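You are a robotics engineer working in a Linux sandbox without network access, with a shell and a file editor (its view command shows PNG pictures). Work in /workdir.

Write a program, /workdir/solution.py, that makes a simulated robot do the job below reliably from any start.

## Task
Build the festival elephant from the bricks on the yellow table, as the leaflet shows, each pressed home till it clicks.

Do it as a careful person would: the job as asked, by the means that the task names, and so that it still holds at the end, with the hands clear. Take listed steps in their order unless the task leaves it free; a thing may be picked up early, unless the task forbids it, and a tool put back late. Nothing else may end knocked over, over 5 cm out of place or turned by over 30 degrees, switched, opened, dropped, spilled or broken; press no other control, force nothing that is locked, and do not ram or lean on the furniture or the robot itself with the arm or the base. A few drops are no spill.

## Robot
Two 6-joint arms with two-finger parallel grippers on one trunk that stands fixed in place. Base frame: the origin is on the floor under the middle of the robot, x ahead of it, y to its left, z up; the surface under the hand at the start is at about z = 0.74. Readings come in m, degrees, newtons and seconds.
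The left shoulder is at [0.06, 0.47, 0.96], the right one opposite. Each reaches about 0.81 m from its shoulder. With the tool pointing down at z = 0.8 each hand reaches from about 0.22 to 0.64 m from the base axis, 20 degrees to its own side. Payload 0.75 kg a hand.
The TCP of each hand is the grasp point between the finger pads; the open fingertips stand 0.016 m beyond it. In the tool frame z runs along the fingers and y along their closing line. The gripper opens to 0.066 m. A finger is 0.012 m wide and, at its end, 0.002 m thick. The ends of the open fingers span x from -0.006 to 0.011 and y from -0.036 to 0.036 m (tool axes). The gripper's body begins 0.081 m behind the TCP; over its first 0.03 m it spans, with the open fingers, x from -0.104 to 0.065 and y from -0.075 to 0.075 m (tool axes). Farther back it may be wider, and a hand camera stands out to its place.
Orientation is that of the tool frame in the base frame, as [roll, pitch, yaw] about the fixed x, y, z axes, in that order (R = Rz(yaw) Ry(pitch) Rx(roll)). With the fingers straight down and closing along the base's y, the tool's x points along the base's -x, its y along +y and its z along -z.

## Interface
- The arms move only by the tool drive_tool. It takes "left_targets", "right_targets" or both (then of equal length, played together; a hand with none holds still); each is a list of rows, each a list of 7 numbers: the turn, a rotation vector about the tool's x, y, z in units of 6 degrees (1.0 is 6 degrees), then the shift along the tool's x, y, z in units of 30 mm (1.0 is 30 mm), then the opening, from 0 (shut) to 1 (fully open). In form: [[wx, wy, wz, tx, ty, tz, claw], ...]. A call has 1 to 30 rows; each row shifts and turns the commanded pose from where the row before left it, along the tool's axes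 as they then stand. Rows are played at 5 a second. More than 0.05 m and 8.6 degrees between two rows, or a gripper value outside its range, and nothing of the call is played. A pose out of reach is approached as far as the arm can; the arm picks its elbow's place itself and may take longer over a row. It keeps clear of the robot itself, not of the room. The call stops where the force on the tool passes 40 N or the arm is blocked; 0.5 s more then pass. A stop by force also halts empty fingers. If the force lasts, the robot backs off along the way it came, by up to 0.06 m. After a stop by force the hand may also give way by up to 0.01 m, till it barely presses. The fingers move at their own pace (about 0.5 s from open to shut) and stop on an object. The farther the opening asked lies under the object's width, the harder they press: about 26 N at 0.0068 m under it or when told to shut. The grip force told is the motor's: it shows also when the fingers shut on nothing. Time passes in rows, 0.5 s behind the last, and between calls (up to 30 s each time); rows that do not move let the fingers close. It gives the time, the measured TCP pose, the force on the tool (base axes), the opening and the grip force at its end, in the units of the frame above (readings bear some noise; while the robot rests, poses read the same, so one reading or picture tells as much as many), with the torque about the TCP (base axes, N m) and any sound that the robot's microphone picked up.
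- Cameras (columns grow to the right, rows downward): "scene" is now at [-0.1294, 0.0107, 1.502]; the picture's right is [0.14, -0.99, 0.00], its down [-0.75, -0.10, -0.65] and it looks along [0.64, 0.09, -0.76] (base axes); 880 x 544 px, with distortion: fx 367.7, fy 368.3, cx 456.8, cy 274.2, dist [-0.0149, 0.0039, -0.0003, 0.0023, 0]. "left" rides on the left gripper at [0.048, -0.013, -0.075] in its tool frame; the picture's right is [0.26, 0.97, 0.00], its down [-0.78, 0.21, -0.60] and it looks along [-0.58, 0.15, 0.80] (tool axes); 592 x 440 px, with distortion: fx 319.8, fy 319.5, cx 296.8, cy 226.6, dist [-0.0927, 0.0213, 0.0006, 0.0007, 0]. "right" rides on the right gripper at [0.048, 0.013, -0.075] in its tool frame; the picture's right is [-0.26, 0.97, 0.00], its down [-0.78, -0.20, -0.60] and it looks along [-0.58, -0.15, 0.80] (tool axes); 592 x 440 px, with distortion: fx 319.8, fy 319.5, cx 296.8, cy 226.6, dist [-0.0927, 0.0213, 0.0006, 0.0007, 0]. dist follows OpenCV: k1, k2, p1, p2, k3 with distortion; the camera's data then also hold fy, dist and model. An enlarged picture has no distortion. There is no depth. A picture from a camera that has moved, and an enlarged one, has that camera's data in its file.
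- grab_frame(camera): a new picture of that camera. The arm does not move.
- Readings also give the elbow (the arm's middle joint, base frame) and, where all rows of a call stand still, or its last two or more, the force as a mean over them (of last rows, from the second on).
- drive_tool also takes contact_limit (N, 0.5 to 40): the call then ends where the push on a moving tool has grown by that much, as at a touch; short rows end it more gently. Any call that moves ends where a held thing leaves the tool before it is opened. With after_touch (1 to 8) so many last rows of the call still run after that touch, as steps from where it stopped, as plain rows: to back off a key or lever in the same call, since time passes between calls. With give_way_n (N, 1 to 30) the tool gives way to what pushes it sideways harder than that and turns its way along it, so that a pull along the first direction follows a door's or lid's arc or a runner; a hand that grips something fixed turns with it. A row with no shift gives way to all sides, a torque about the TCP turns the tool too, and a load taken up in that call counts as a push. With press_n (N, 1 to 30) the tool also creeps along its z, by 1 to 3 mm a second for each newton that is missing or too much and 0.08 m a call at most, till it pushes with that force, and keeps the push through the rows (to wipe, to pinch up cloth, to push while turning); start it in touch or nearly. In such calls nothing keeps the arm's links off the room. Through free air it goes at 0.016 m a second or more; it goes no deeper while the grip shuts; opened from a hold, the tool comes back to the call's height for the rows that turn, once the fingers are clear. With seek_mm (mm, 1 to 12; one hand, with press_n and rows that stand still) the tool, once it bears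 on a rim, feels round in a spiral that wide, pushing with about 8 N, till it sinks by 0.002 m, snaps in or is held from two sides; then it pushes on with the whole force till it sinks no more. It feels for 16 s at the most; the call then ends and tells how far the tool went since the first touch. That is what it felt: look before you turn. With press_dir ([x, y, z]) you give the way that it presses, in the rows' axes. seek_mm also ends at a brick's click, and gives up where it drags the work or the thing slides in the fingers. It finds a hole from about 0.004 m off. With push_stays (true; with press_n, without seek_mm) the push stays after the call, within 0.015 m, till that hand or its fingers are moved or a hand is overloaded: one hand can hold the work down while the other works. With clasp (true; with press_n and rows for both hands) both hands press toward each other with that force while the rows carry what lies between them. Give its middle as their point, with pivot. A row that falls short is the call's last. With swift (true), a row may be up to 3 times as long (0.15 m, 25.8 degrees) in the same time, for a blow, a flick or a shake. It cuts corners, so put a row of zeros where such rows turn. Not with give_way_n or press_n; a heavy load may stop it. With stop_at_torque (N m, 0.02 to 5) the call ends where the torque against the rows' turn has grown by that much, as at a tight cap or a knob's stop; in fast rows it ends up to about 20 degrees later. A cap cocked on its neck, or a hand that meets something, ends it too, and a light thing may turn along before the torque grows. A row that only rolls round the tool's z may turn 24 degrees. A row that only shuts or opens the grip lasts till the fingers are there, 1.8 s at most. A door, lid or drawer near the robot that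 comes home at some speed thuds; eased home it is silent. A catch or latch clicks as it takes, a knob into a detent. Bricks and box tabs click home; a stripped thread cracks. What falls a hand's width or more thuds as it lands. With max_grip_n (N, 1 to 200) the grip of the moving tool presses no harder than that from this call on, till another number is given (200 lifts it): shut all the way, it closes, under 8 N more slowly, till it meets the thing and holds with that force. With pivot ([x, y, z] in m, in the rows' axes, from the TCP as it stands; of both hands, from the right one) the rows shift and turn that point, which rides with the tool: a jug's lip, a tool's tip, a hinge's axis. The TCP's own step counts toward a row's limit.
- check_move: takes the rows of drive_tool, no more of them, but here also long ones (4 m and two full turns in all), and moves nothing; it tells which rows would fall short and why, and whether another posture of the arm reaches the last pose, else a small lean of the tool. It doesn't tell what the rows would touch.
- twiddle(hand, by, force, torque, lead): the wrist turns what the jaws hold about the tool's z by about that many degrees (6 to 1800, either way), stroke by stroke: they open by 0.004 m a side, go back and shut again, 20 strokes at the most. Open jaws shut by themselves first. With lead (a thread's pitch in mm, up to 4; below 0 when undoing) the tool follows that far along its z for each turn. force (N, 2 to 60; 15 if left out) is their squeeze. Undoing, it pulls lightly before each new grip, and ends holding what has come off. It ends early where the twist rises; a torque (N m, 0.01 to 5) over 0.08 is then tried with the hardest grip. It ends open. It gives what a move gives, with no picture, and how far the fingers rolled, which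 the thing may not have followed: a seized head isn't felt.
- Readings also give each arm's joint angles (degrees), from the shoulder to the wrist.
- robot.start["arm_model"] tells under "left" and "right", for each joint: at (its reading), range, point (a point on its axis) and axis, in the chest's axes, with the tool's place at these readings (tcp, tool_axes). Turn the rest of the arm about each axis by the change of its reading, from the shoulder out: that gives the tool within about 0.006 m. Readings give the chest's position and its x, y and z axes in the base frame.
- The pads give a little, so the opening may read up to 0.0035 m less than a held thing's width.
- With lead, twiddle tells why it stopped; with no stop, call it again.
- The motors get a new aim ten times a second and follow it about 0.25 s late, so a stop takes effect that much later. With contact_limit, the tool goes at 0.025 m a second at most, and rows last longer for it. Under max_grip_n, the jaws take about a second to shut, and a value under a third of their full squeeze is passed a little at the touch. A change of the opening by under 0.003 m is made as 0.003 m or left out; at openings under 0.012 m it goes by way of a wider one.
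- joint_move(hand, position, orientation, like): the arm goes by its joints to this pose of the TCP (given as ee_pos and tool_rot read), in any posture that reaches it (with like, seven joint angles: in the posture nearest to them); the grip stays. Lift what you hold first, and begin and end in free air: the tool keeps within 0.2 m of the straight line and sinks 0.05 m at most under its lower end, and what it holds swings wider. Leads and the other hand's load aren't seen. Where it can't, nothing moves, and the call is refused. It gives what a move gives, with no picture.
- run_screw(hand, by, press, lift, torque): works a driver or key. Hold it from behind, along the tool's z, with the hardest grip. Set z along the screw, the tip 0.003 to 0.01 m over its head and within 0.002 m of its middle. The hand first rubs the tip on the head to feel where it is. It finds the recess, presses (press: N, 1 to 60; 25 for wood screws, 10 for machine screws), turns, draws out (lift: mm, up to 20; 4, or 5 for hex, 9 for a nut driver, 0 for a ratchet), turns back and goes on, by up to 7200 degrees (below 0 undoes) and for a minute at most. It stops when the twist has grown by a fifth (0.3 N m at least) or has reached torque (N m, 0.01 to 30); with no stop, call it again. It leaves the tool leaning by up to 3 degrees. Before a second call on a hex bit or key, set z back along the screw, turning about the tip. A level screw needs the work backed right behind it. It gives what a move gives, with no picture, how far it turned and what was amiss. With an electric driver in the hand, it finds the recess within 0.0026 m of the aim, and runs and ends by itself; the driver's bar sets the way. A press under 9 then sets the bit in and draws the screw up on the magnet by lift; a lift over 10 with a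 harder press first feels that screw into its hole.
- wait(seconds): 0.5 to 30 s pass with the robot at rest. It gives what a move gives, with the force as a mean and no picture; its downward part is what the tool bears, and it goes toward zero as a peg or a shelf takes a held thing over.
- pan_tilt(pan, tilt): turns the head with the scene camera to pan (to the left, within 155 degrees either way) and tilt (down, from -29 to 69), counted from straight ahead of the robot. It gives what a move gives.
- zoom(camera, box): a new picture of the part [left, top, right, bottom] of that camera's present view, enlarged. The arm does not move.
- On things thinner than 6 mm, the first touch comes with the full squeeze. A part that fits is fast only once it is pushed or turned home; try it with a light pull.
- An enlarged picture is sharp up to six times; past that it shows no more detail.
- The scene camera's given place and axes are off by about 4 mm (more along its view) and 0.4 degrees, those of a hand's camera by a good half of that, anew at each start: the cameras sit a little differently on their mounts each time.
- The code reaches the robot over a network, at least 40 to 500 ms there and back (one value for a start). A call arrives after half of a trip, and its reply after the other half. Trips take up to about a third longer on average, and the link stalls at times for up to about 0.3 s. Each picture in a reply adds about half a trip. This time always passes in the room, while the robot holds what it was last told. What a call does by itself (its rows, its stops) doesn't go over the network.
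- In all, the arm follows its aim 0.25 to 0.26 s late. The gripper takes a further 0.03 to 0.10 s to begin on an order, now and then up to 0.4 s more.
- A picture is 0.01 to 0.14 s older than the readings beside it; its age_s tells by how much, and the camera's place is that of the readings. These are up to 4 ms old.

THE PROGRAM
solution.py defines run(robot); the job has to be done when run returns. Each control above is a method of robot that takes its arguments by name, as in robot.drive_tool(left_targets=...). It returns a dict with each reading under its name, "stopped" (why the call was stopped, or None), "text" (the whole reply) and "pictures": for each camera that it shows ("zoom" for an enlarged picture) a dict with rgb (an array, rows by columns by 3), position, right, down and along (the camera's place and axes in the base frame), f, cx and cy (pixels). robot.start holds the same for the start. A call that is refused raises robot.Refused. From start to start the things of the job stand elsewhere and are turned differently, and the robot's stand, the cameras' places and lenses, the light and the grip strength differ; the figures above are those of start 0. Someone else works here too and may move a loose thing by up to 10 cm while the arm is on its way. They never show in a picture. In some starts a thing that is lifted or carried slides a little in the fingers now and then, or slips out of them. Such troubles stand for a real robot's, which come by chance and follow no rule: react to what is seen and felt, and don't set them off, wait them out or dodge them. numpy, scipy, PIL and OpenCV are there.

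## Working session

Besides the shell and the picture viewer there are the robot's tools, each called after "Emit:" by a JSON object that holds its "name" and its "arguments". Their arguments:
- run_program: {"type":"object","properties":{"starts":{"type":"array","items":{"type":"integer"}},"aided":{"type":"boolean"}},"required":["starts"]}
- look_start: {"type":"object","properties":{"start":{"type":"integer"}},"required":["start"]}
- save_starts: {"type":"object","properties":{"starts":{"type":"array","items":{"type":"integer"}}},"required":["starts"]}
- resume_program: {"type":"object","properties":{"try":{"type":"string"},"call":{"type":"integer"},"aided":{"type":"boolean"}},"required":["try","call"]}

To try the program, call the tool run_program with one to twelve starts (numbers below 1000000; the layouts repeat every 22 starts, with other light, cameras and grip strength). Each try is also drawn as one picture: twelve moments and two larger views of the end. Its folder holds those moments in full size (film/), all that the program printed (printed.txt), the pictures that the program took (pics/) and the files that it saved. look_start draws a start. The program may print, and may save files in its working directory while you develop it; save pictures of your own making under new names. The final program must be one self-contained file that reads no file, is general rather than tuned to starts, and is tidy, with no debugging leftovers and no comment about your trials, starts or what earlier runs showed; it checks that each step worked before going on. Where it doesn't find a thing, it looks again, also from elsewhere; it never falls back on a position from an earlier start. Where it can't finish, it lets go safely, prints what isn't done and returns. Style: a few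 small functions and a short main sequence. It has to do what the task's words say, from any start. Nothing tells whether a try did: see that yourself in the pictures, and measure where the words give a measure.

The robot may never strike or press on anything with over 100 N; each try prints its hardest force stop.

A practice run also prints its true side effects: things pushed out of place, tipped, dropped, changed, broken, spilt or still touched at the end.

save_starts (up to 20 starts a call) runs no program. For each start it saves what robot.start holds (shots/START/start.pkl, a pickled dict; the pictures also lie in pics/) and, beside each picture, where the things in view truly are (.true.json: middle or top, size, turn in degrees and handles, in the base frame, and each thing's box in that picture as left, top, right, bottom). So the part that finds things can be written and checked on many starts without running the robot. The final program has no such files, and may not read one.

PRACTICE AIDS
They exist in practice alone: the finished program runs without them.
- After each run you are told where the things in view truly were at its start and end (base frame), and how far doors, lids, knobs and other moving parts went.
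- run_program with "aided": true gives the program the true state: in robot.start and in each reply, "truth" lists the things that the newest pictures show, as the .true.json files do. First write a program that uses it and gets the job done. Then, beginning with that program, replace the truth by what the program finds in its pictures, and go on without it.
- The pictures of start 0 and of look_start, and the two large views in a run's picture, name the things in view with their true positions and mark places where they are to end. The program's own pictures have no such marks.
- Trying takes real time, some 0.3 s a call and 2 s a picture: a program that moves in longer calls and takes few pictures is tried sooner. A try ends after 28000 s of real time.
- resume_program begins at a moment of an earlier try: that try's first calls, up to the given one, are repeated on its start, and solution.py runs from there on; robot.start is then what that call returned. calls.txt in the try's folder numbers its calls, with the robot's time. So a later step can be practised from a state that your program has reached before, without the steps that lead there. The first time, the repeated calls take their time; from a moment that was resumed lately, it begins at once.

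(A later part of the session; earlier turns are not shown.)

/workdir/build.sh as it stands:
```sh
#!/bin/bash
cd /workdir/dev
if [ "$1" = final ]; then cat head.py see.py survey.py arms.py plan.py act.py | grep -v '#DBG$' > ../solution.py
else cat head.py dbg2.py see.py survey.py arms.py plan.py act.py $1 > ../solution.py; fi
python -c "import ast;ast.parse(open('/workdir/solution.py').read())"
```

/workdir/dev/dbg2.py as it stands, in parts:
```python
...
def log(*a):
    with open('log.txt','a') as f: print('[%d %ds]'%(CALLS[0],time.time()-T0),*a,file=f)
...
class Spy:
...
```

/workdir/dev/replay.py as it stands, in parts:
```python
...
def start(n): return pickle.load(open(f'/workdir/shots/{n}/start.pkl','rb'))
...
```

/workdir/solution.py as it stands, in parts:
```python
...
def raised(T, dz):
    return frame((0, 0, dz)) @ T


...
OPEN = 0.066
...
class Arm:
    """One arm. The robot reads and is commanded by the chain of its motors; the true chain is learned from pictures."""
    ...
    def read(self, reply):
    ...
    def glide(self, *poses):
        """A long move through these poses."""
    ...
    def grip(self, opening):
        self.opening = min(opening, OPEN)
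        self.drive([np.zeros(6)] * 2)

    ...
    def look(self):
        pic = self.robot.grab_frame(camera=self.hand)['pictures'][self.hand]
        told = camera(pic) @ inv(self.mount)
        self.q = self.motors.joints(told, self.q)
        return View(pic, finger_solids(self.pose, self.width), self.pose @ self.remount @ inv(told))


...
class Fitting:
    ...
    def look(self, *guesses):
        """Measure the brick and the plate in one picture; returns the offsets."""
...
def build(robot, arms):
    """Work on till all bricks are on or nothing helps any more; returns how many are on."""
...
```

```bash
cd /workdir && cat dev/head.py; ls runs/095_start4427/film runs/095_start4427
```

```text
"""Builds the festival elephant from the loose bricks on the table.

Each round surveys the table from the head and does one thing: it draws the plate within reach, brings a brick
nearer, or puts on the next brick of the leaflet. A brick is lined up by the hand's camera and pressed till it clicks.
"""
from collections import Counter, namedtuple
from contextlib import suppress
from copy import copy
from itertools import product

import cv2
import numpy as np
from numpy.linalg import inv, norm
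from scipy.spatial import ConvexHull
from scipy.spatial.transform import Rotation as Rot

TABLE = 0.74
PITCH, HIGH, PLATE_H, LIP, GAP = 0.016, 0.0192, 0.0064, 0.0068, 0.0002
STUD, R_OUT, R_IN, R_TUBE, WALL = 0.0043, 0.00465, 0.0029, 0.0066, 0.0031


class Setback(Exception):
    """A step has not worked; the table has to be looked over again."""


# ---------------------------------------------------------------- poses

def frame(p=(0, 0, 0), R=np.eye(3)):
    T = np.eye(4)
    T[:3, :3], T[:3, 3] = R, p
    return T


def turn(x, y, z):
    return frame(R=Rot.from_rotvec([x, y, z], degrees=True).as_matrix())


def flat(x, y, z, yaw=0.0):
    return frame((x, y, z)) @ turn(0, 0, yaw)


def raised(T, dz):
    return frame((0, 0, dz)) @ T


def carry(T, P):
    return P @ T[:3, :3].T + T[:3, 3]


def twist(T):
    return np.r_[Rot.from_matrix(T[:3, :3]).as_rotvec(), T[:3, 3]]


def untwist(v):
    return frame(v[3:], Rot.from_rotvec(v[:3]).as_matrix())


def gap(A, B):
    """The turn and the shift from A to B, along the base's axes."""
    return np.r_[Rot.from_matrix(B[:3, :3] @ A[:3, :3].T).as_rotvec(), (B - A)[:3, 3]]


def apart(A, B):
    v = twist(inv(A) @ B)
    return norm(v[3:]), np.degrees(norm(v[:3]))


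def bearing(v):
    return np.degrees(np.arctan2(v[1], v[0]))


def wrap(angle):
    return (angle + 180) % 360 - 180


def hull(points):
    return np.unique(ConvexHull(points).equations.round(6), axis=0)


def box(xs, ys, zs):
    return np.array([(x, y, z) for x in xs for y in ys for z in zs])


def hidden(eye, P, solids, margin=0.0):
    """Which of the points lie behind one of the convex solids."""
    out = np.zeros(P.shape[:-1], bool)
    for H in solids:
        start = H[:, :3] @ eye + H[:, 3] - margin
        rate = (P - eye) @ H[:, :3].T
        t = -start / np.where(abs(rate) < 1e-12, 1e-12, rate)
        out |= np.where(rate < 0, t, 0).max(-1) < np.minimum(np.where(rate >= 0, t, 1).min(-1), 1)
    return out


# ---------------------------------------------------------------- bricks and leaflet

def circle(c, r, n):
    a = (np.arange(n) + 0.5) * 2 * np.pi / n
    d = np.c_[np.cos(a), np.sin(a), 0 * a]
    return np.c_[c + r * d, -d[:, 1], d[:, 0], 0 * a]


def segment(a, b):
    n = max(2, int(norm(b - a) / 0.0016))
    t = np.linspace(0, 1, n + 2)[1:-1, None]
    return np.c_[a + t * (b - a), np.tile((b - a) / norm(b - a), (n, 1))]


def polygon(P):
    return np.vstack(list(map(segment, P, np.roll(P, 1, 0))))


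class Part:
    """A brick: its studs, its corners and points with tangents along its edges. The origin is under its middle."""

    def __init__(self, name, nx, ny, form='box', high=HIGH):
        self.name, self.colour, self.form, self.top = name, name.split()[0], form, high + STUD
        self.upright, self.rest = self, np.eye(4)
        a, b = self.half = np.array([nx, ny]) * PITCH / 2 - GAP
        self.period = 360 if form == 'slope' else 90 if nx == ny else 180
        self.studs = np.array([[(i - (nx - 1) / 2) * PITCH, (j - (ny - 1) / 2) * PITCH, high + STUD]
                               for i in range(1 if form == 'slope' else nx) for j in range(ny)])
        if form == 'round':
            self.lines = np.vstack([circle((0, 0, z), a, 56) for z in (0, high)])
            self.corners, hollow = self.lines[::4, :3], [circle((0, 0, 0), a - 0.0023, 48)]
        else:
            side = [(-a, 0), (a, 0)] + ([(a, LIP), (0, high)] if form == 'slope' else [(a, high)]) + [(-a, high)]
            u, v = (np.array([[x, y, z] for x, z in side]) for y in (-b, b))
            self.lines, self.corners = np.vstack([polygon(u), polygon(v), *map(segment, u, v)]), np.vstack([u, v])
            hollow = [circle(((i - nx / 2) * PITCH, 0, 0), R_TUBE, 24) for i in range(1, nx)]
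            hollow.append(polygon(box((WALL - a, a - WALL), (WALL - b, b - WALL), (0,))[[0, 1, 3, 2]]))
        self.rings = np.vstack([circle(s, r, 12) for s in self.studs for r in (R_IN, R_OUT)] + hollow * (high == HIGH))
        points = np.vstack([self.corners] + [s + box((-0.004, 0.004), (-0.004, 0.004), (0,)) for s in self.studs])
        self.envelope = points[ConvexHull(points).vertices]
        self.model = Model([(self, np.eye(4))])

    def lookalikes(self, parts):
        """Those of the parts that may be taken for this one, each with its poses on the same studs."""
        for other in (p for p in parts if p.colour == self.colour):
            for yaw in range(90 * (other is self), other.period, 90):
                shifts = (self.studs[:, None] - carry(turn(0, 0, yaw), other.studs)).round(4)
                shifts, shared = np.unique(shifts.reshape(-1, 3), axis=0, return_counts=True)
                yield from ((other, flat(*s, yaw)) for s in shifts[shared == min(len(self.studs), len(other.studs))])

    def tumbles(self):
        """The ways in which the brick may come to lie when it falls."""
        rests = [turn(0, -90, 0), turn(180, 0, 0)] + [turn(90, 0, 0)] * (self.period > 90)
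        if self.form == 'slope':
            rests[1] = turn(0, 0, 180) @ turn(0, 139, 0)
            rests.append(turn(-90, 0, 0))
        if self.form == 'round':
            rests += [rests[0] @ turn(0, 0, roll) for roll in range(10, 90, 10)]
        return [Tumbled(self, R) for R in rests]


class Tumbled:
    """A brick that lies on another face. The origin is again under its middle; rest is its own frame in that one."""

    def __init__(self, part, R):
        P = carry(R, part.model.points)
        self.upright, self.rest = part, frame((*-(P.min(0) + P.max(0))[:2] / 2, -P[:, 2].min())) @ R
        self.name, self.colour, self.form, self.period = 'tumbled ' + part.name, part.colour, 'tumbled', 360
        self.half, self.top = np.ptp(P, axis=0)[:2] / 2, np.ptp(P[:, 2])
        self.envelope, self.model = carry(self.rest, part.envelope), Model([(part, self.rest)])


class Model:
    """Parts that are joined, as the cameras see them."""

    def __init__(self, placed):
        self.placed, self.main = placed, placed[0][0]
        edges = [np.c_[carry(T, E[:, :3]), E[:, 3:] @ T[:3, :3].T] for p, T in placed for E in (p.lines, p.rings)]
        self.ring = np.concatenate([np.full(len(E), i % 2 == 1) for i, E in enumerate(edges)])
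        self.owner = np.concatenate([np.full(len(E), i // 2) for i, E in enumerate(edges)])
        self.points, self.tangents = np.hsplit(np.vstack(edges), 2)
        self.solids = [hull(carry(T, p.corners)) for p, T in placed]
        self.studs = np.vstack([carry(T, p.studs) for p, T in placed])
        self.upright = placed[0][1][2, 2] > 0.99

    def seen(self, eye):
        """Which points are hidden neither by a body nor by a stud."""
        ok = ~hidden(eye, self.points, self.solids, -0.0002)
        P, eye, studs = (carry(inv(self.placed[0][1]), X) for X in (self.points, eye, self.studs))
        for z in np.unique(studs[:, 2].round(5)):
            S = studs[abs(studs[:, 2] - z) < 1e-4, :2]
            for level in (z - 0.0003, z - STUD / 2):
                i = np.flatnonzero(ok & ((P[:, 2] < level) != (eye[2] < level)))
                Q = P[i, :2] + (eye - P[i])[:, :2] * ((level - P[i, 2]) / (eye[2] - P[i, 2]))[:, None]
                ok[i] = (((Q[:, None] - S) ** 2).sum(-1) > (R_OUT + 0.0003) ** 2).all(1)
        return ok

    def bulk(self, T):
        return [carry(T @ S, p.envelope) for p, S in self.placed]


def slot(column, level, yaw=0):
    return flat((column - 4.5) * PITCH, 0, PLATE_H + level * HIGH, yaw)


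PLATE = Part('green plate', 10, 6, high=PLATE_H)
LEG, SLOPE = Part('grey 2x2', 2, 2), Part('grey slope', 2, 2, 'slope')
Step = namedtuple('Step', 'part slot away')  # away: the free side along the plate, where a neighbour abuts
LEAFLET = [Step(LEG, slot(1.5, 0), 0),
           Step(LEG, slot(5.5, 0), 0),
           Step(Part('grey 2x6', 6, 2), slot(3.5, 1), 0),
           Step(SLOPE, slot(8.5, 0), 0),
           Step(Part('grey 1x2', 1, 2), slot(8, 1), 0),
           Step(Part('red 2x4', 4, 2), slot(2.5, 2), 0),
           Step(Part('grey 2x4', 4, 2), slot(6.5, 2), 1),
           Step(Part('pink 2x4', 4, 2), slot(5.5, 3, 90), 0),
           Step(SLOPE, slot(7.5, 3), 1),
           Step(Part('blue 2x2', 2, 2), slot(2.5, 3), 0),
           Step(Part('orange round', 2, 2, 'round'), slot(2.5, 4), 0)]
STAGES = [Model([(PLATE, np.eye(4))] + [s[:2] for s in LEAFLET[:n]]) for n in range(len(LEAFLET) + 1)]
runs/095_start4427:
calls.txt
film
film.png
pics
printed.txt
solution.py

runs/095_start4427/film:
00_0s.png
01_11s.png
02_29s.png
03_43s.png
04_70s.png
05_79s.png
06_90s.png
07_98s.png
08_110s.png
09_129s.png
10_148s.png
11_165s.png
```

```bash
cd /workdir && cat dev/survey.py
```

```text
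# ---------------------------------------------------------------- surveying the table

CELL, CORNER = 0.002, np.array([0.17, -0.70])
GRID = np.stack(np.meshgrid(np.arange(0.17, 0.90, CELL), np.arange(-0.70, 0.70, CELL), [TABLE]), -1)[:, :, 0]
PLATFORM = hull(box((-0.3, 0.187), (-0.8, 0.8), (0.775, 0.832)))
SLANTS = [(0, 0)] + [(a * x, a * y) for a in (18, 40) for x, y in ((1, 0), (-1, 0), (0, 1), (0, -1))]
SURE = 0.55  # a fit of the plate has to be better than this
RANDOM = np.random.default_rng(0)
Brick = namedtuple('Brick', 'part pose')


def cell(P):
    """The rows and columns of the table's cells under these points."""
    return tuple(np.clip(np.rint((P[..., :2] - CORNER) / CELL).astype(int), 0, np.array(GRID.shape[1::-1]) - 1).T[::-1])


def disk(diameter):
    return cv2.getStructuringElement(cv2.MORPH_ELLIPSE, (int(diameter / CELL) | 1,) * 2)


def opened(mask, diameter):
    return cv2.morphologyEx(mask.astype(np.uint8), cv2.MORPH_OPEN, disk(diameter)) > 0


def grown(mask, by):
    return cv2.dilate(mask.astype(np.uint8), disk(2 * by)) > 0


def blobs(mask, least):
    """The mask's connected regions of at least this area, the largest first."""
    _, labels, stats, _ = cv2.connectedComponentsWithStats(mask.astype(np.uint8))
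    area = stats[1:, 4] * CELL ** 2
    return [labels == i + 1 for i in np.argsort(-area) if area[i] >= least]


def footprint(bodies, eye=None):
    """The cells of the table under these convex bodies, or behind them as seen from the eye."""
    mask = np.zeros(GRID.shape[:2], np.uint8)
    for P in bodies:
        if eye is not None:
            P = eye + (P - eye) * (eye[2] - TABLE) / np.maximum(eye[2] - P[:, 2:], 0.01)
        cv2.fillConvexPoly(mask, cv2.convexHull(np.rint((P[:, :2] - CORNER) / CELL).astype(np.int32)), 1)
    return mask > 0


def mosaic(tiles, res=0.0006):
    """Enlarged pictures from one place, joined to one picture that looks straight down."""
    eye = np.array(tiles[0]['position'])
    far, left = GRID[-1, -1, :2]
    pic = dict(position=eye, right=[0, -1, 0], down=[-1, 0, 0], along=[0, 0, -1], f=(eye[2] - TABLE) / res,
               cx=(left - eye[1]) / res, cy=(far - eye[0]) / res)
    size = int((left - CORNER[1]) / res), int((far - CORNER[0]) / res)

    def matrix(p):
        return np.array([[p['f'], 0, p['cx']], [0, p['f'], p['cy']], [0, 0, 1]]) @ [p['right'], p['down'], p['along']]

    rgb = np.zeros(size[::-1] + (3,), np.uint8)
    for tile in tiles:
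        H = matrix(pic) @ inv(matrix(tile))
        core = np.pad(np.ones(np.array(tile['rgb'].shape[:2]) - 6, np.uint8), 3)
        cv2.copyTo(cv2.warpPerspective(tile['rgb'], H, size, flags=cv2.INTER_CUBIC),
                   cv2.warpPerspective(core, H, size, flags=cv2.INTER_NEAREST), rgb)
    return View(dict(pic, rgb=rgb), [PLATFORM])


def overview(robot):
    whole = View(robot.grab_frame(camera='scene')['pictures']['scene'])
    size = np.array(whole.rgb.shape[1::-1])
    uv = whole.project(GRID[::len(GRID) - 1, ::GRID.shape[1] - 1].reshape(-1, 3))
    low, high = np.maximum(uv.min(0), 0), np.minimum(uv.max(0), size)
    count = np.array([4, 2])
    tile = size * min(1, ((high - low) / count / size).max() * 1.06)
    xs, ys = (np.linspace(low[i], high[i] - tile[i], count[i]) for i in (0, 1))
    return mosaic([robot.zoom(camera='scene', box=[int(v) for v in (x, y, x + tile[0], y + tile[1])])['pictures']['zoom']
                   for y in ys for x in xs])


def level(T):
    return flat(*T[:2, 3], TABLE, bearing(T[:, 0]))


def prism(cells, high, lean=0.0):
    P = cv2.convexHull(cells[:, :2].astype(np.float32))[:, 0]
    return hull(np.vstack([np.c_[P + (z * lean, 0), np.full(len(P), TABLE + z)] for z in (0, high)]))


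def colours(view, shown):
    """The tint of each cell of the table, and whether it is bare. In the sun it pales, or is burnt out."""
    uv = view.project(GRID).astype(np.float32)
    log = cv2.GaussianBlur(view.sample(uv), (3, 3), 0.6)
    r, g, b = cv2.split(cv2.blur(cv2.remap(view.rgb, uv, None, cv2.INTER_LINEAR).astype(np.float32), (3, 3)))
    burnt = (np.maximum(r, g) > 248) & (np.minimum(r, g) > 215) & (b < g - 5)
    tint, hue = tints(log), chroma(np.log(np.maximum(np.exp(log) - 23, 1)))
    yellow = tint == TINT['table']
    if (plain := shown & yellow & ~burnt).any():
        hue -= np.median(hue[plain], 0)
    tint[yellow] = TINT['grey']
    glare = np.maximum(g - 180, 0)[..., None] / 300
    return tint, opened(shown & (burnt | (abs(hue - (0, -0.1)) < glare + (0.15, 0.2)).all(-1)), 0.006)


class Survey:
    """What one view shows on the table: the plate with its bricks, the loose bricks and what else stands there.

    Proven are bricks that a hand has found to be other than they seemed.
    A hand's view is searched only for what the survey from the head has missed."""

    def __init__(self, view, built, doubt=0, proven=(), head=None):
        self.view, self.built, self.stage, self.doubt, self.proven, self.head = view, built, STAGES[built], doubt, proven, head
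        steep = norm(GRID - view.eye, axis=-1) < 2 * (view.eye[2] - TABLE)
        self.shown = view.shows(GRID) & (GRID[..., 0] < 0.86) & steep
        self.tint, self.bare = colours(view, self.shown)
        self.fit = self.refit_plate() if head else self.find_plate()
        self.plate, work = level(self.fit.pose), self.stage.bulk(self.fit.pose)
        rest = ~self.bare & ~grown(footprint(work, view.eye), 0.003)
        self.large = rest & grown(opened(rest | (GRID[..., 0] > 0.86), 0.08), 0.014)
        things = self.shown & ~self.bare & ~self.large & (self.tint != TINT['green'])
        self.bricks, self.unknown = [], []
        if head and self.fit.quality > SURE:
            self.bricks += self.find_stray()
        known = work[1:] + open_studs(view, self.stage, self.fit.pose)
        known += [P for b in (head.bricks if head else ()) for P in b.part.model.bulk(b.pose)]
        if not self.bricks:
            self.find_bricks(things & ~grown(footprint(known, view.eye), 0.003), fallen=False)
        if self.unknown and self.missing():
            self.find_bricks(np.any(self.unknown, 0), fallen=True)

    def find_plate(self):
        fits = [Fit(0.45, None)]
        for blob in blobs(grown(opened(self.tint == TINT['green'], 0.006), 0.02), 0.006)[:3]:
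            (x, y), _, angle = cv2.minAreaRect(GRID[blob][:, :2].astype(np.float32))
            yaws = [a + b for a in range(-16, 17, 2) for b in range(0, 360 if self.built else 180, 90)]
            fits.append(search(self.view, self.stage, flat(x, y, TABLE, angle), 0.035, yaws, ON_TABLE, 6))
            if fits[-1].quality > 0.7:
                break
        if best(fits).pose is None:
            raise Setback('the plate is not to be seen')
        return best(fits)

    def refit_plate(self):
        """The plate as a hand's camera shows it, perhaps with the next brick resting on its seat."""
        fits = [Fit(SURE, self.head.plate)]
        if self.view.shows(carry(self.head.plate, PLATE.studs)).mean() > 0.5:
            fits += [locate(self.view, stage, self.head.plate, 0.025) for stage in STAGES[self.built:][:2]]
        return best(fits)

    def guesses(self, blob, fallen):
        """Rounds of parts, each with a pose behind the blob. A brick that has fallen by the plate may lean on it."""
        P = (GRID[blob].min(0) + GRID[blob].max(0)) / 2
        ray, floor = (self.view.eye - P) / (self.view.eye[2] - TABLE), (PLATE_H + STUD) * self.over_plate(P)
        share = np.bincount(self.tint[blob], minlength=len(TINTS)) / blob.sum()
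        parts = [form for part in self.missing() for form in [part] + part.tumbles()] if fallen else self.needed()
        parts = [p for p in parts if share[TINT[p.colour]] > 0.15 and 0.3 * 4 * p.half.prod() < blob.sum() * CELL ** 2]
        for slant in SLANTS if fallen and self.over_plate(P, 0.04) and self.fit.quality > SURE else SLANTS[:1]:
            yield [(p, frame(P + ray * (floor + p.top / 2)) @ turn(*slant, 0) @ flat(0, 0, -p.top / 2)) for p in parts]

    def explain(self, blob, fallen):
        """The brick that accounts best for the blob, with the cells that it covers. After setbacks it has to fit better."""
        span, options = np.clip(np.ptp(GRID[blob], axis=0).max() / 2 - 0.005, 0.02, 0.1), []
        for guesses in self.guesses(blob, fallen):
            for part, guess in guesses:
                raised_up = self.over_plate(guess[:3, 3], 0.025 * fallen)
                sigma = LOOSE if raised_up or self.head else ON_TABLE
                fit = search(self.view, part.model, guess, span, range(0, part.period, 5), sigma, 2)
                cover = footprint(part.model.bulk(fit.pose), self.view.eye) & self.shown
                filled, shared = (cover & ~self.bare).sum() / (cover.sum() + 1), (cover & blob).sum()
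                least = 0.62 if fallen or raised_up else min(0.45 + 0.04 * self.doubt, 0.62)
                if fit.quality > least and shared > 0.35 * cover.sum() and self.loose(part, fit.pose):
                    options.append((fit.quality + filled + shared / blob.sum(), cover, part, fit.pose, raised_up))
                    DEBUG.append((part.name, part.rest[:3, 2].round().astype(int).tolist(), round(fit.quality, 2), round(filled, 2), round(options[-1][0], 2), fit.pose[:3, 3].round(3)))  #DBG
            if any(option[0] > 2.65 for option in options):
                break
        if not options:
            return None, blob
        _, cover, part, T, raised_up = max(options, key=lambda option: option[0])
        brick = Brick(part, T) if raised_up else self.settle(part, T)
        return brick, cover | footprint(brick.part.model.bulk(brick.pose), self.view.eye)

    def settle(self, part, T):
        """The brick on the table that was fitted as this part. By its edges, or a hand's proof, it may be a look-alike."""
        other = rival(self.view, part, T, (self.head or self).needed(), 0.5)
        log('   rival', part.name, T[:2, 3], other.part.name, round(other.lead)) if other.lead > -10 else 0  #DBG
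        if other.lead > (-3 if self.doubt % 2 else 2):  # after every other setback a close rival has its turn
            part, T = other.part, T @ other.offset
        brick = Brick(part, level(T))
        return next((known for known in reversed(self.proven) if same_studs(brick, known)), brick)

    def find_bricks(self, things, fallen):
        self.unknown = []
        while found := blobs(things := opened(things, 0.01), 0.0003):
            brick, cover = self.explain(found[0], fallen)
            self.bricks += [brick] if brick else []
            self.unknown += [] if brick else [cover]
            things &= ~grown(cover, 0.002)

    def find_stray(self):
        """A brick that has fallen on the work, as a list of one or none. It is placed by the plate as the head saw it."""
        view, plate, found = copy(self.view), self.fit.pose, [(0.6, [])]
        view.blockers = view.blockers + self.walls(plate)
        for part, (top, span) in product(self.missing(), perches(self.stage)):
            fit = search(view, part.model, plate @ top @ flat(0, 0, -part.top), span, range(0, part.period, 5), ASLANT, 3)
            if fit.quality > 0.45:
                fit = track(view, part.model, fit.pose, 0.003, ASLANT)
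                T = inv(plate) @ fit.pose
                if self.loose(part, fit.pose) and Solids(self.stage.solids).distance(carry(T, part.model.points)).min() < 0.009:
                    log('   stray', part.name, round(fit.quality, 2), tw(T)) if fit.quality > 0.52 else 0  #DBG
                    found.append((fit.quality, [Brick(part, self.head.plate @ T)]))
        return max(found, key=lambda f: f[0])[1]

    def add(self, bricks):
        """Take in the bricks that a hand has seen."""
        for brick in bricks:
            cells = footprint(brick.part.model.bulk(brick.pose))
            if not self.bricks_on(cells):
                self.bricks.append(brick)
                self.unknown = [u for u in self.unknown if not (u & grown(cells, 0.01)).any()]

    def bricks_on(self, cells, but=None):
        return [b for b in self.bricks if b is not but and (footprint(b.part.model.bulk(b.pose)) & cells).any()]

    def loose(self, part, T):
        """Whether a brick at this pose is surely none of those that are built in."""
        core = carry(inv(self.fit.pose) @ T, (part.envelope + (0, 0, part.top / 2)) / 2)
        return Solids(self.stage.solids).distance(core).min() > (0.002 if self.fit.quality > SURE else 0.025)

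    def walls(self, plate):
        return [hull(carry(plate @ T, part.corners)) for part, T in self.stage.placed[1:]]

    def over_plate(self, P, margin=0.0):
        return (abs(carry(inv(self.plate), P)[:2]) < PLATE.half + margin).all()

    def needed(self):
        return self.head.missing() if self.head else Counter(step.part for step in LEAFLET[self.built:])

    def missing(self):
        """The parts still to be built in that are not seen on the table."""
        return self.needed() - Counter(b.part.upright for b in self.bricks)

    def whim(self):
        """A random cost, so that after setbacks other ways are tried."""
        return RANDOM.uniform(0, 0.4 * self.doubt)

    def summit(self, margin):
        return max(P[:, 2].max() for P in self.stage.bulk(self.plate) + [np.array([[0, 0, TABLE + HIGH + STUD]])]) + margin

    def obstacles(self, *but):
        """Convex solids for all that a hand has to keep clear of, but these bricks or the plate. The leaflet leans back."""
        bodies = [P for b in self.bricks if not any(b is x for x in but) for P in b.part.model.bulk(b.pose)]
        bodies += self.stage.bulk(self.plate)[any(x is self.plate for x in but):]
        standing = blobs(self.large & self.shown & (GRID[..., 0] > 0.5), 0.001)
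        return Solids([PLATFORM] + [hull(P) for P in bodies] + [prism(GRID[b], 0.035) for b in self.unknown]
                      + [prism(GRID[b], 0.3, 0.18) for b in standing])

    def spacing(self, but=None, avoid=False):
        """For each cell, how far it is from anything but bare table."""
        free = self.bare.copy()
        if but is not None:
            free |= grown(footprint(but.part.model.bulk(but.pose), self.view.eye), 0.004) & self.shown
        free &= ~footprint([P for b in self.bricks if b is not but for P in b.part.model.bulk(b.pose)]) & ~np.array(avoid)
        return cv2.distanceTransform(np.pad(free, 1).astype(np.uint8), cv2.DIST_L2, 5)[1:-1, 1:-1] * CELL


def same_studs(a, b):
    d = norm(carry(a.pose, a.part.studs)[:, None, :2] - carry(b.pose, b.part.studs)[:, :2], axis=2)
    return a.part.colour == b.part.colour and (d < 0.0075).sum() == min(d.shape)


def open_studs(view, stage, plate):
    """The squares round those studs of the plate that show plainly, so that nothing lies on them."""
    i = visible(view, stage, plate)
    i = i[stage.ring[i] & (stage.owner[i] == 0)]
    if not len(i):
        return []
    _, uv, t, n = outline(view, stage, plate, i)
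    stud = norm(stage.points[i, None] - PLATE.studs, axis=2).argmin(1)
    plain = np.bincount(stud, support(view, uv[None], t, n)[0]) > 0.35 * (np.bincount(stud) + 3)
    return [carry(plate, P + box((-0.008, 0.008), (-0.008, 0.008), (0,))) for P in PLATE.studs[np.flatnonzero(plain)]]


def perches(stage):
    """Where the top of a brick may be that has fallen on the work, level or aslant, and how far from there."""
    for z in np.unique(stage.studs[:, 2].round(4)):
        yield flat(0, 0, z + HIGH), 0.085
    for x, slant in product(np.arange(-2, 3) * 0.03, SLANTS[1:]):
        yield flat(x, 0, stage.studs[abs(stage.studs[:, 0] - x) < PITCH, 2].max() + HIGH) @ turn(*slant, 0), 0.028


class Solids:
    def __init__(self, hulls):
        self.planes, self.first = np.vstack(hulls), np.cumsum([0] + [len(H) for H in hulls[:-1]])

    def distance(self, P):
        return np.maximum.reduceat(P @ self.planes[:, :3].T + self.planes[:, 3], self.first, axis=1).min(1)
DEBUG=[]  #DBG
```

```bash
cd /workdir && cat dev/see.py; cat dev/r22.py; echo ----; cat dev/r21.py; echo ---; cat dev/replay.py
```

```text
# ---------------------------------------------------------------- fitting models to pictures

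TINTS = {'table': (0.08, -0.45), 'grey': (0.0, 0.0), 'pink': (0.45, 0.2), 'red': (1.15, -0.05),
         'orange': (0.65, -0.9), 'blue': (-0.55, 0.6), 'green': (-0.8, -0.5)}
TINT = {name: i for i, name in enumerate(TINTS)}
# How far a fit may stray from its guess: three turns (radians) and three shifts (m).
ON_TABLE = np.array([0.01, 0.01, 1, 0.1, 0.1, 0.003])
LOOSE = np.array([0.07, 0.07, 1, 0.1, 0.1, 0.01])
ASLANT = np.array([0.3, 0.3, 1, 0.1, 0.1, 0.02])
NEAR = np.array([0.05, 0.05, 0.05, 0.004, 0.004, 0.004])
FIRM = np.array([0.002, 0.002, 1, 0.1, 0.1, 0.0005])  # a tumbled brick may show just one plain face
Fit = namedtuple('Fit', 'quality pose')
Rival = namedtuple('Rival', 'lead part offset')  # lead: in evidence; offset: its pose in the frame of the part it rivals


def best(fits):
    return max(fits, key=lambda fit: fit.quality)


def camera(pic):
    return frame(pic['position'], Rot.from_matrix(np.c_[pic['right'], pic['down'], pic['along']]).as_matrix())


def chroma(log):
    return log[..., [0, 2]] - log[..., 1:2]


def tints(log):
    return ((chroma(log)[..., None, :] - np.array(list(TINTS.values()), np.float32)) ** 2).sum(-1).argmin(-1)


class View:
    """A picture with its camera, white-balanced on the table. Blockers are solids that hide parts of it."""

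    def __init__(self, pic, blockers=(), correction=np.eye(4)):
        self.rgb, self.blockers = pic['rgb'], list(blockers)
        self.f, self.c = np.array([pic['f'], pic.get('fy', pic['f'])]), np.array([pic['cx'], pic['cy']])
        self.dist = np.array(pic.get('dist', np.zeros(5)), float)
        self.eye, self.inverse = (correction @ camera(pic))[:3, 3], inv(correction @ camera(pic))
        self.log = cv2.GaussianBlur(np.log(self.rgb.astype(np.float32) + 25), (0, 0), 0.8)
        few = self.log[::8, ::8]
        table = few[tints(few) == TINT['table']]
        if len(table) > 200:
            self.log[..., [0, 2]] -= np.median(chroma(table), 0) - TINTS['table']

    def project(self, P):
        Q = carry(self.inverse, P)
        z = np.maximum(Q[..., 2], 1e-3)
        x, y = np.clip(Q[..., 0] / z, -2, 2), np.clip(Q[..., 1] / z, -2, 2)
        k1, k2, p1, p2, _ = self.dist
        r = x * x + y * y
        k = 1 + k1 * r + k2 * r * r
        return np.stack([x * k + 2 * p1 * x * y + p2 * (r + 2 * x * x),
                         y * k + p1 * (r + 2 * y * y) + 2 * p2 * x * y], -1) * self.f + self.c

    def inside(self, uv, margin=3):
        return ((uv > margin) & (uv < np.array(self.rgb.shape[1::-1]) - 1 - margin)).all(-1)

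    def shows(self, P, margin=3):
        return self.inside(self.project(P), margin) & ~hidden(self.eye, P, self.blockers)

    def sample(self, uv):
        uv = uv.astype(np.float32)
        return cv2.remap(self.log, uv[..., 0], uv[..., 1], cv2.INTER_LINEAR, borderMode=cv2.BORDER_REPLICATE)


def visible(view, model, T):
    return np.flatnonzero(model.seen(carry(inv(T), view.eye)) & view.shows(carry(T, model.points)))


def outline(view, model, T, i):
    P = carry(T, model.points[i])
    uv = view.project(P)
    t = view.project(P + model.tangents[i] @ T[:3, :3].T * 1e-4) - uv
    t /= norm(t, axis=1, keepdims=True) + 1e-12
    return P, uv, t, np.c_[-t[:, 1], t[:, 0]]


def support(view, uv, t, n):
    """From -1 to 1: whether the picture has an edge along t at these points."""
    across, along = (((view.sample(uv + d) - view.sample(uv - d)) ** 2).sum(-1) for d in (n, t))
    return (across - along) / (across + along + 0.004)


def quality(view, model, T, only=None):
    """From 0 to 1: how well the picture bears out the visible edges and stud rims (of one part only, if given)."""
    i = visible(view, model, T)
    i = i if only is None else i[model.owner[i] == only]
    if len(i) < 12:
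        return 0.0
    _, uv, t, n = outline(view, model, T, i)
    s = support(view, uv[None], t, n)[0]
    return np.mean([s[k].sum() / (k.sum() + 5) for k in (model.ring[i], ~model.ring[i])])


def evidence(view, thing, other):
    """What speaks for a model at its pose, less what speaks against it, where its edges are not also the other's."""
    (P, uv, t, n), (_, shared, _, _) = (outline(view, model, T, visible(view, model, T)) for model, T in (thing, other))
    own = norm(uv[:, None] - shared, axis=2).min(1, initial=np.inf) > 0.0018 * view.f[0] / carry(view.inverse, P)[:, 2]
    return (support(view, uv[None], t, n)[0, own] - 0.35).sum() if own.any() else 0.0


def solve(view, T, P, n, off, weight, prior, sigma):
    """One robust Gauss-Newton step: the model's points P are to move by off pixels along n."""
    uv = view.project(carry(T, P))
    J = np.stack([((view.project(carry(T @ untwist(d), P)) - uv) * n).sum(1) / 1e-5 for d in np.eye(6) * 1e-5], 1)
    pull = -twist(inv(prior) @ T) / sigma ** 2
    w = weight
    for _ in range(4):
        step = np.linalg.solve(J.T * w @ J + np.diag(sigma ** -2.0), J.T * w @ off + pull)
        r = abs(off - J @ step)
        w = weight / (1 + (r / max(0.35, 1.5 * np.median(r))) ** 2) ** 2
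    return T @ untwist(step)


def refine(view, model, T, prior, sigma, reaches=(0.002, 0.0015, 0.001, 0.0007, 0.0007)):
    """Pull the model's edges onto the picture's."""
    ticks = np.linspace(-1, 1, 17)
    for k, reach in enumerate(reaches):
        if k % 2 == 0:
            i = visible(view, model, T)
        if len(i) < 12:
            break
        P, uv, _, n = outline(view, model, T, i)
        span = np.maximum(np.where(model.ring[i], 0.0007, reach) * view.f[0] / norm(P - view.eye, axis=1), 1.2)
        at = uv[:, None] + (ticks * span[:, None])[..., None] * n[:, None]
        g = norm(view.sample(at + 0.7 * n[:, None]) - view.sample(at - 0.7 * n[:, None]), axis=-1)
        peak = (g[:, 1:-1] >= g[:, :-2]) & (g[:, 1:-1] > g[:, 2:])
        j = (np.minimum(g[:, 1:-1], 0.3) * peak * (1 - 0.5 * ticks[1:-1] ** 2)).argmax(1) + 1
        r = np.arange(len(i))
        a, b, c = g[r, j - 1], g[r, j], g[r, j + 1]
        off = (ticks[j] + np.clip(0.5 * (a - c) / (a - 2 * b + c - 1e-9), -1, 1) / 8) * span
        T = solve(view, T, model.points[i], n, off, 0.5 * peak[r, j - 1] * b * b / (b * b + 0.06 ** 2), prior, sigma)
    return Fit(quality(view, model, T), T)


def plane_grid(half, res):
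    ticks = np.arange(-round(half / res), round(half / res) + 1) * res
    return np.stack(np.meshgrid(ticks, ticks, [0.0]), -1)[:, :, 0]


def stud_map(view, G, colour, res):
    """How much each point of the grid G looks like the top of a stud of this colour; zero off the peaks."""
    uv = view.project(G)
    log = view.sample(uv)
    grey = cv2.GaussianBlur(log.mean(2), (0, 0), 0.6)
    gx, gy = cv2.Sobel(grey, cv2.CV_32F, 1, 0) / 8, cv2.Sobel(grey, cv2.CV_32F, 0, 1) / 8
    scale = (view.inside(uv) / (np.hypot(gx, gy) + 0.015)).astype(np.float32)
    K = plane_grid(0.006, res)
    r = norm(K, axis=-1) + 1e-9
    inner, outer = (np.exp(-((r - x) / 0.0005) ** 2) for x in (R_IN, R_OUT))
    w = (0.65 * inner / inner.sum() - 0.35 * outer / outer.sum()) / r
    S = cv2.filter2D(gx * scale, -1, w * K[..., 0]) + cv2.filter2D(gy * scale, -1, w * K[..., 1])
    S = np.maximum(S, -0.7 * S)
    S *= (S == cv2.dilate(S, np.ones((15, 15)))) & (S > 0.42)
    allowed = [TINT[colour], TINT['grey']] + [TINT['table']] * (colour == 'grey')
    S[S > 0] *= np.isin(tints(cv2.blur(log, (15, 15))[S > 0]), allowed)
    return S


def stud_matches(S, shown, part, span, yaws, res):
    """Shifts and turns that lay the part's studs on peaks of S and none beside them, the best first."""
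    wide = (0.0015 + 0.015 * norm(part.half)) / res
    D = cv2.GaussianBlur(S, (0, 0), wide)[::2, ::2] * 2 * np.pi * wide ** 2
    studs = part.studs[:, :2]
    beside = np.vstack([studs + d for d in PITCH * np.array([(1, 0), (-1, 0), (0, 1), (0, -1)])])
    beside = np.unique(beside[norm(beside[:, None] - studs, axis=2).min(1) > 0.001].round(4), axis=0)
    n, c, found = int(span / res / 2), len(D) // 2, []
    for yaw in yaws:
        total = 0
        for image, points in (((D - 0.15) * shown, studs), (-D, beside)):
            for dx, dy in np.rint(points @ turn(0, 0, yaw)[:2, :2].T / res / 2).astype(int):
                total = total + image[c + dy - n:c + dy + n + 1, c + dx - n:c + dx + n + 1]
        peaks = (total == cv2.dilate(total, np.ones((9, 9)))) & (total > max(0.3, 0.6 * total.max()))
        found += [(total[a, b], (b - n) * 2 * res, (a - n) * 2 * res, yaw) for a, b in np.argwhere(peaks)]
    used = []
    for _, x, y, yaw in sorted(found, reverse=True):
        if not any(np.hypot(x - a, y - b) < 0.007 and abs(wrap(yaw - c)) < 30 for a, b, c in used):
            used.append((x, y, yaw))
            yield x, y, yaw


def search(view, model, guess, span, yaws, sigma, tries=4, res=0.0005):
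    """The best fit near the guess: match the studs over shifts and turns, then refine on the edges."""
    if not model.upright:
        fits = [track(view, model, guess @ turn(0, 0, yaw), min(span, 0.02), sigma, 1, 0.001) for yaw in yaws[::2]]
        return max(fits, key=lambda fit: fit.quality - 0.02 * (apart(guess, fit.pose)[1] > 3))
    part = model.main
    G = carry(guess @ flat(0, 0, part.studs[0, 2]), plane_grid(span + norm(part.half) + PITCH, res))
    S = stud_map(view, G, part.colour, res)
    peaks, fits = view.project(G[S > 0]), [Fit(0.0, guess)]
    for _, (x, y, yaw) in zip(range(tries), stud_matches(S, view.shows(G[::2, ::2], 10), part, span, yaws, res)):
        T, prior = guess @ flat(x, y, 0, yaw), guess @ turn(0, 0, yaw)
        for gate in (0.004, 0.003, 0.002):
            uv = view.project(carry(T, part.studs))
            d = norm(uv[:, None] - peaks, axis=2)
            k = np.flatnonzero(d.min(1) < gate * view.f[0] / norm(T[:3, 3] - view.eye))
            if len(k):
                T = solve(view, T, np.repeat(part.studs[k], 2, 0), np.tile(np.eye(2), (len(k), 1)),
                          (peaks[d.argmin(1)] - uv)[k].ravel(), np.ones(2 * len(k)), prior, sigma)
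        fits.append(refine(view, model, T, prior, sigma))
    return best(fits)


def track(view, model, guess, reach, sigma, tries=2, res=0.0006):
    """The best fit near a close guess: shift all its visible edges over the picture, then refine."""
    i = visible(view, model, guess)
    fits = [Fit(quality(view, model, guess), guess), refine(view, model, guess, guess, sigma)]
    if len(i) > 12:
        P, _, t, n = outline(view, model, guess, i[::len(i) // 300 + 1])
        shifts = plane_grid(reach, res)
        score = support(view, view.project(P + shifts.reshape(-1, 1, 3) @ guess[:3, :3].T), t, n).mean(1)
        score = cv2.GaussianBlur(score.reshape(shifts.shape[:2]), (0, 0), 1)
        peaks = score == cv2.dilate(score, np.ones((5, 5)))
        for shift in shifts[peaks][np.argsort(-score[peaks])][:tries]:
            fits.append(refine(view, model, guess @ frame(shift), guess, sigma))
    return best(fits)


def locate(view, model, guess, reach):
    """The best fit within reach of the guess, where a near one counts for more. While it is poor, slants are tried."""
    if not model.upright:
        return track(view, model, search(view, model, guess, reach, range(-12, 13, 2), FIRM).pose, 0.003, FIRM)
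    fits = []
    for slant in ((0, 0), (1.5, 0), (-1.5, 0), (0, 1.5), (0, -1.5), (6, 0), (-6, 0), (0, 6), (0, -6)):
        fits.append(track(view, model, guess @ turn(*slant, 0), 0.008, LOOSE))
        if norm(slant) != 1.5:
            fits.append(search(view, model, guess @ turn(*slant, 0), reach, range(-12, 13, 2), LOOSE, 4))
        top = max(fits, key=lambda fit: fit.quality - 0.06 * (norm((fit.pose - guess)[:2, 3]) > 0.009))
        if top.quality > 0.74:
            break
    return track(view, model, top.pose, 0.003, LOOSE)


def rival(view, part, T, parts, least):
    """The likeliest other of the parts to lie where this one was fitted at T, with a fit of at least this quality."""

    def lead(other, pose):
        return evidence(view, (other.model, pose), (part.model, T)) - evidence(view, (part.model, T), (other.model, pose))

    found = [Rival(-np.inf, part, np.eye(4))]
    if part.model.upright:
        top = frame(part.studs.mean(0))
        upright = flat(*(T @ top)[:3, 3], bearing(T[:, 0])) @ inv(top)  # a wrong part may fit best aslant
        for other, S in sorted(part.lookalikes(parts), key=lambda alike: -lead(alike[0], T @ alike[1]))[:3]:
            fit = best(track(view, other.model, guess @ S, 0.002, NEAR, 1) for guess in (T, upright))
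            if fit.quality > least:
                found.append(Rival(lead(other, fit.pose), other, S))
    return max(found, key=lambda r: r.lead)
def go(robot, arms):
    table = look_over(robot, arms, 8, 2)
    step = LEAFLET[7]
    arm = min(arms, key=lambda a: span(a, table.plate[:3, 3]))
    B = table.plate @ step.slot
    hold = inv(B) @ arm.chain.easiest([B @ frame(step.part.studs.mean(0) + (0.02, 0, 0.018)) @ turn(0, 0, yaw) @ DOWN for yaw in (0, 180)])
    B = view_from(table, arm, step.part.model, B, raised(B @ hold, 0.06))
    arm.move(raised(B @ hold, 0.035))
    T = sight(table, arm, step.part.model, B, 0.02) @ hold
    arm.grip(0.014)
    arm.move(raised(T, 0.012))
    arm.move(T)
    with suppress(Setback):
        any(arm.pose[2, 3] < T[2, 3] - 0.015 for _ in arm.push(35))
    arm.listen()
    arm.move(raised(T, 0.035))
    arm.park()
    print(open('log.txt').read())
----
def firm(table, arm, step, dx):
    holds = [step.slot @ frame(step.part.studs.mean(0) + (dx, 0, 0.018)) @ turn(0, 0, yaw) @ DOWN for yaw in (0, 180)]
    hold = inv(table.plate) @ arm.chain.easiest([table.plate @ H for H in holds])
    plate = view_from(table, arm, table.stage, table.plate, raised(table.plate @ hold, 0.06))
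    arm.move(raised(plate @ hold, 0.035))
    plate = sight(table, arm, table.stage, plate, 0.02)
    T = plate @ hold
    arm.grip(0.014)
    arm.click = np.inf
    arm.move(raised(T, 0.012))
    arm.move(T)
    with suppress(Setback):
        list(arm.push(30))
    arm.listen()
    arm.move(raised(T, 0.035))
    arm.grip(OPEN)
    log('DONE', step.part.name, dx)

def go(robot, arms):
    table = look_over(robot, arms, 10, 2)
    arm = min(arms, key=lambda a: span(a, table.plate[:3, 3]))
    with suppress(Setback):
        check_plate(table, arm)
    for k in (7, 8):
        firm(table, arm, LEAFLET[k], 0)
    arm.park()
    print(''.join(l for l in open('log.txt') if 'sight' not in l))
---
import sys,glob,json,re,pickle,os
sys.path.insert(0,'/workdir/dev')
import numpy as np, cv2
def load_lib(path='/workdir/solution.py'):
    import types
    L=types.ModuleType('L'); exec(compile(open(path).read(),path,'exec'),L.__dict__); return L
def pic(p):
    d=json.load(open(p[:-4]+'.json')); d['rgb']=cv2.imread(p)[...,::-1].copy(); return d
def pics(run): return sorted(glob.glob(f'/workdir/runs/{run}/pics/*.png'),key=lambda p:int(os.path.basename(p).split('_')[0]))
def start(n): return pickle.load(open(f'/workdir/shots/{n}/start.pkl','rb'))
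def surveys(run):
    """lists of zoom tiles, one per survey"""
    out=[]
    for p in pics(run):
        if p.endswith('_scene.png'): out.append([])
        elif p.endswith('_zoom.png') and out: out[-1].append(p)
    return [o for o in out if len(o)==8]
def by_call(run):
    """call number -> picture path (whole tries only)"""
    calls=[l.split() for l in open(f'/workdir/runs/{run}/calls.txt') if l[0].isdigit()]
    n=[int(c[0]) for c in calls if c[-1] in('grab_frame','zoom')]
    P=[p for p in pics(run) if not os.path.basename(p).startswith('000')]
    return dict(zip(n[len(n)-len(P):],P))
```

```bash
cd /workdir && mkdir -p dev/bak14 && cp dev/{head,see,survey,arms,plan,act}.py dev/bak14/ && grep -l "go(robot" dev/*.py | head -30; cat dev/_extra.py | head -40; ls *.sh; cat res.sh 2>/dev/null
```

```text
dev/_extra.py
dev/r1.py
dev/r12.py
dev/r13.py
dev/r14.py
dev/r15.py
dev/r16.py
dev/r17.py
dev/r18.py
dev/r19.py
dev/r2.py
dev/r20.py
dev/r21.py
dev/r22.py
dev/r4.py
dev/r5.py
dev/r6.py
dev/r8.py
dev/r8x.py

START0={'stopped': None, 'time': 0.0, 'left_ee_pos': [0.4122, 0.2546, 0.9916], 'left_tool_rot': [179.5, -0.8, 179.9], 'left_force': [0.0, 0.4, -0.4], 'left_ft_torque': [0.03, 0.0, 0.02], 'left_width': 0.066, 'left_finger_force': 0.1, 'left_joint angles': [31.5, 12.0, 0.0, 87.6, 0.0, 81.5, 31.3], 'left_elbow': [0.1628, 0.407, 1.2407], 'right_ee_pos': [0.2867, -0.029, 1.0393], 'right_tool_rot': [-179.1, -0.5, -179.7], 'right_force': [-0.1, 0.0, -0.1], 'right_ft_torque': [0.01, 0.03, 0.0], 'right_width': 0.066, 'right_finger_force': 0.0, 'right_joint angles': [62.7, 30.5, 0.0, 49.7, 0.1, 100.9, 62.4], 'right_elbow': [0.1529, -0.2892, 1.188], 'chest position': [-0.0, 0.0001, 0.9599], 'chest axes': [[1.0, 0.0, 0.0], [0.0, 1.0, 0.0], [0.0, 0.0, 1.0]], 'head pan, tilt':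 [10.4, 47.7], 'pictures': {'scene': {'position': [-0.1284, 0.0145, 1.5043], 'right': [0.181, -0.9835, 0.0], 'down': [-0.7279, -0.1339, -0.6725], 'along': [0.6614, 0.1217, -0.7401], 'f': 345.9, 'cx': 456.8, 'cy': 274.2, 'fy': 346.5, 'dist': [-0.0149, 0.0039, -0.0003, 0.0023, 0.0], 'model': 'radial', 'age_s': 0.021}, 'right': {'position': [0.2403, -0.0153, 1.1132], 'right': [0.2505, 0.9679, -0.0198], 'down': [0.7834, -0.1906, 0.5916], 'along': [0.5688, -0.1637, -0.806], 'f': 319.8, 'cx': 296.8, 'cy': 226.6, 'fy': 319.5, 'dist': [-0.0927, 0.0213, 0.0006, 0.0007, 0.0], 'model': 'radial', 'age_s': 0.021}, 'left': {'position': [0.3662, 0.2411, 1.0667], 'right': [-0.2538, 0.9672, 0.0113], 'down': [0.7856, 0.1993, 0.5857], 'along': [0.5642, 0.1576, -0.8104], 'f': 319.8, 'cx': 296.8, 'cy': 226.6, 'fy': 319.5, 'dist': [-0.0927, 0.0213, 0.0006, 0.0007, 0.0], 'model': 'radial', 'age_s': 0.032}}, 'arm_model': {'left': {'at': [31.46, 11.99, 0.0, 87.56, 0.0, 81.46, 31.29], 'range': [[-175.0, 175.0], [-104.0, 70.0], [0.0, 0.0], [2.0, 178.0], [-175.0, 175.0], [-105.0, 126.0], [-175.0, 175.0]], 'point': [[0.06, 0.47, -0.0481], [0.06, 0.47, 0.0], [0.06, 0.47, 0.0], [0.1629, 0.4071, 0.2811], [0.3311, 0.3042, 0.2479], [0.4152, 0.2527, 0.2313], [0.4136, 0.2537, 0.1266]], 'axis': [[0.0, 0.0, -1.0], [0.5219, 0.853, 0.0], [0.0, 0.0, 0.0], [0.5219, 0.853, 0.0], [-0.8412, 0.5146, 0.1659], [0.5218, 0.853, 0.0], [0.0151, -0.0092, 0.9998]], 'slides': [False, False, False, False, False, False, False], 'tcp': [0.4123, 0.2545, 0.0316], 'tool_axes': [[-0.9999, 0.0021, 0.0143], [0.0022, 1.0, 0.0092], [-0.0143, 0.0092, -0.9999]]}, 'right': {'at': [62.74, 30.55, 0.0, 49.67, 0.07, 100.85, 62.39], 'range': [[-175.0, 175.0], [-104.0, 70.0], [0.0, 0.0], [2.0, 178.0], [-175.0, 175.0], [-105.0, 126.0], [-175.0,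 175.0]], 'point': [[0.06, -0.47, -0.048], [0.06, -0.47, 0.0], [0.06, -0.47, 0.0], [0.1533, -0.2889, 0.2281], [0.2436, -0.1137, 0.2621], [0.2887, -0.0261, 0.2791], [0.2877, -0.0277, 0.1744]], 'axis': [[0.0, 0.0, 1.0], [-0.889, 0.458, 0.0], [0.0, 0.0, 0.0], [-0.889, 0.458, 0.0], [0.4513, 0.876, 0.1699], [-0.8891, 0.4578, 0.0013], [-0.0097, -0.016, -0.9998]], 'slides': [False, False, False, False, False, False, False], 'tcp': [0.2868, -0.0292, 0.0794], 'tool_axes': [[-0.9999, -0.0056, 0.009], [-0.0057, 0.9999, -0.016], [-0.0089, -0.016, -0.9998]]}}}
def go(robot, arms):
    table = look_over(robot, arms, 8, 2)
    step = LEAFLET[7]
    arm = min(arms, key=lambda a: span(a, table.plate[:3, 3]))
    B = table.plate @ step.slot
    hold = inv(B) @ arm.chain.easiest([B @ frame(step.part.studs.mean(0) + (0.02, 0, 0.018)) @ turn(0, 0, yaw) @ DOWN for yaw in (0, 180)])
    B = view_from(table, arm, step.part.model, B, raised(B @ hold, 0.06))
    arm.move(raised(B @ hold, 0.035))
    T = sight(table, arm, step.part.model, B, 0.02) @ hold
    arm.grip(0.014)
    arm.move(raised(T, 0.012))
    arm.move(T)
    with suppress(Setback):
        any(arm.pose[2, 3] < T[2, 3] - 0.015 for _ in arm.push(35))
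    arm.listen()
    arm.move(raised(T, 0.035))
    arm.park()
    print(open('log.txt').read())

_run=run
def run(robot):
    robot=Spy(robot); robot.start=START0
    arms=[Arm(robot,h) for h in ('left','right')]
    r=robot.wait(seconds=0.5)
    for a in arms:
        a.read(r); a.aim=a.q; a.opening=OPEN if a.width>0.06 else 0 if r[a.hand+'_finger_force']>5 else a.width
    go(robot,arms)
build.sh
mk.sh
```

```bash
cd /workdir && cat mk.sh; ls shots | tr '\n' ' '
```

```text
#!/bin/bash
cd /workdir/dev; cat "$@" > ../solution.py
0 1 10 100 101 11 1102 1118 12 13 14 15 16 17 18 19 2 20 21 220 2202 2204 221 222 223 224 225 226 227 228 229 230 231 232 233 234 235 236 237 238 239 242 243 244 245 246 247 248 249 250 251 252 253 254 255 256 257 258 259 260 261 264 265 266 267 268 269 270 271 272 273 274 275 276 277 278 279 280 281 282 283 286 287 288 289 290 291 292 293 294 295 296 297 298 299 3 300 301 302 303 304 305 3320 4 4400 4404 441 444 456 5 6 7 8 88 89 9 93 96 
```

Emit:
{"name": "save_starts", "arguments": {"starts": [4427,4421]}}

```text
shots/4427: start.pkl, pics/000_scene.true.json, pics/000_right.true.json, pics/000_left.true.json
shots/4421: start.pkl, pics/000_scene.true.json, pics/000_right.true.json, pics/000_left.true.json
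```

```bash
cd /workdir && cat > rs.py <<'EOF'
"""usage: python rs.py START gofile  -> builds a debug solution.py for resume_program"""
import sys, pickle, subprocess, base64, cv2, numpy as np
s = pickle.load(open(f'/workdir/shots/{sys.argv[1]}/start.pkl', 'rb'))
def plain(x):
    if isinstance(x, dict): return {k: plain(v) for k, v in x.items() if k not in ('rgb', 'text', 'truth')}
    if isinstance(x, np.ndarray): return x.tolist()
    if isinstance(x, (list, tuple)): return [plain(v) for v in x]
    if isinstance(x, np.generic): return x.item()
    return x
jpg = {h: base64.b64encode(cv2.imencode('.jpg', s['pictures'][h]['rgb'], [cv2.IMWRITE_JPEG_QUALITY, 92])[1]).decode() for h in ('left', 'right')}
open('/workdir/dev/_extra.py', 'w').write(f'''
START0={plain(s)!r}
import base64
for _h, _j in {jpg!r}.items(): START0['pictures'][_h]['rgb'] = cv2.imdecode(np.frombuffer(base64.b64decode(_j), np.uint8), 1)
''' + open('/workdir/dev/' + sys.argv[2]).read() + '''

def run(robot):
    robot=Spy(robot); robot.start=START0
    arms=[Arm(robot,h) for h in ('left','right')]
    r=robot.wait(seconds=0.5)
    for a in arms:
        a.read(r); a.aim=a.q; a.opening=OPEN if a.width>0.06 else 0 if r[a.hand+'_finger_force']>5 else a.width
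    robot.first=r
    try: go(robot,arms)
    finally: print(open('log.txt').read())
''')
subprocess.check_call(['/workdir/build.sh', '_extra.py'])
EOF
cat > dev/r23.py <<'EOF'
def state(robot, tag):
    r = robot.wait(seconds=0.5)
    log(tag, r['left_ee_pos'], r['left_tool_rot'], 'width', r['left_width'], 'ff', r['left_finger_force'], 'F', r['left_force'])
def go(robot, arms):
    arm = arms[0]
    state(robot, 'after drag'); arm.look()
    T = arm.pose
    arm.glide(raised(T, 0.02))
    state(robot, 'lifted'); arm.look()
    arm.grip(0.062)
    state(robot, 'narrowed'); arm.look()
    arm.grip(0.058)
    state(robot, 'narrowed'); arm.look()
EOF
python rs.py 4427 r23.py
```

```text
(no output)
```

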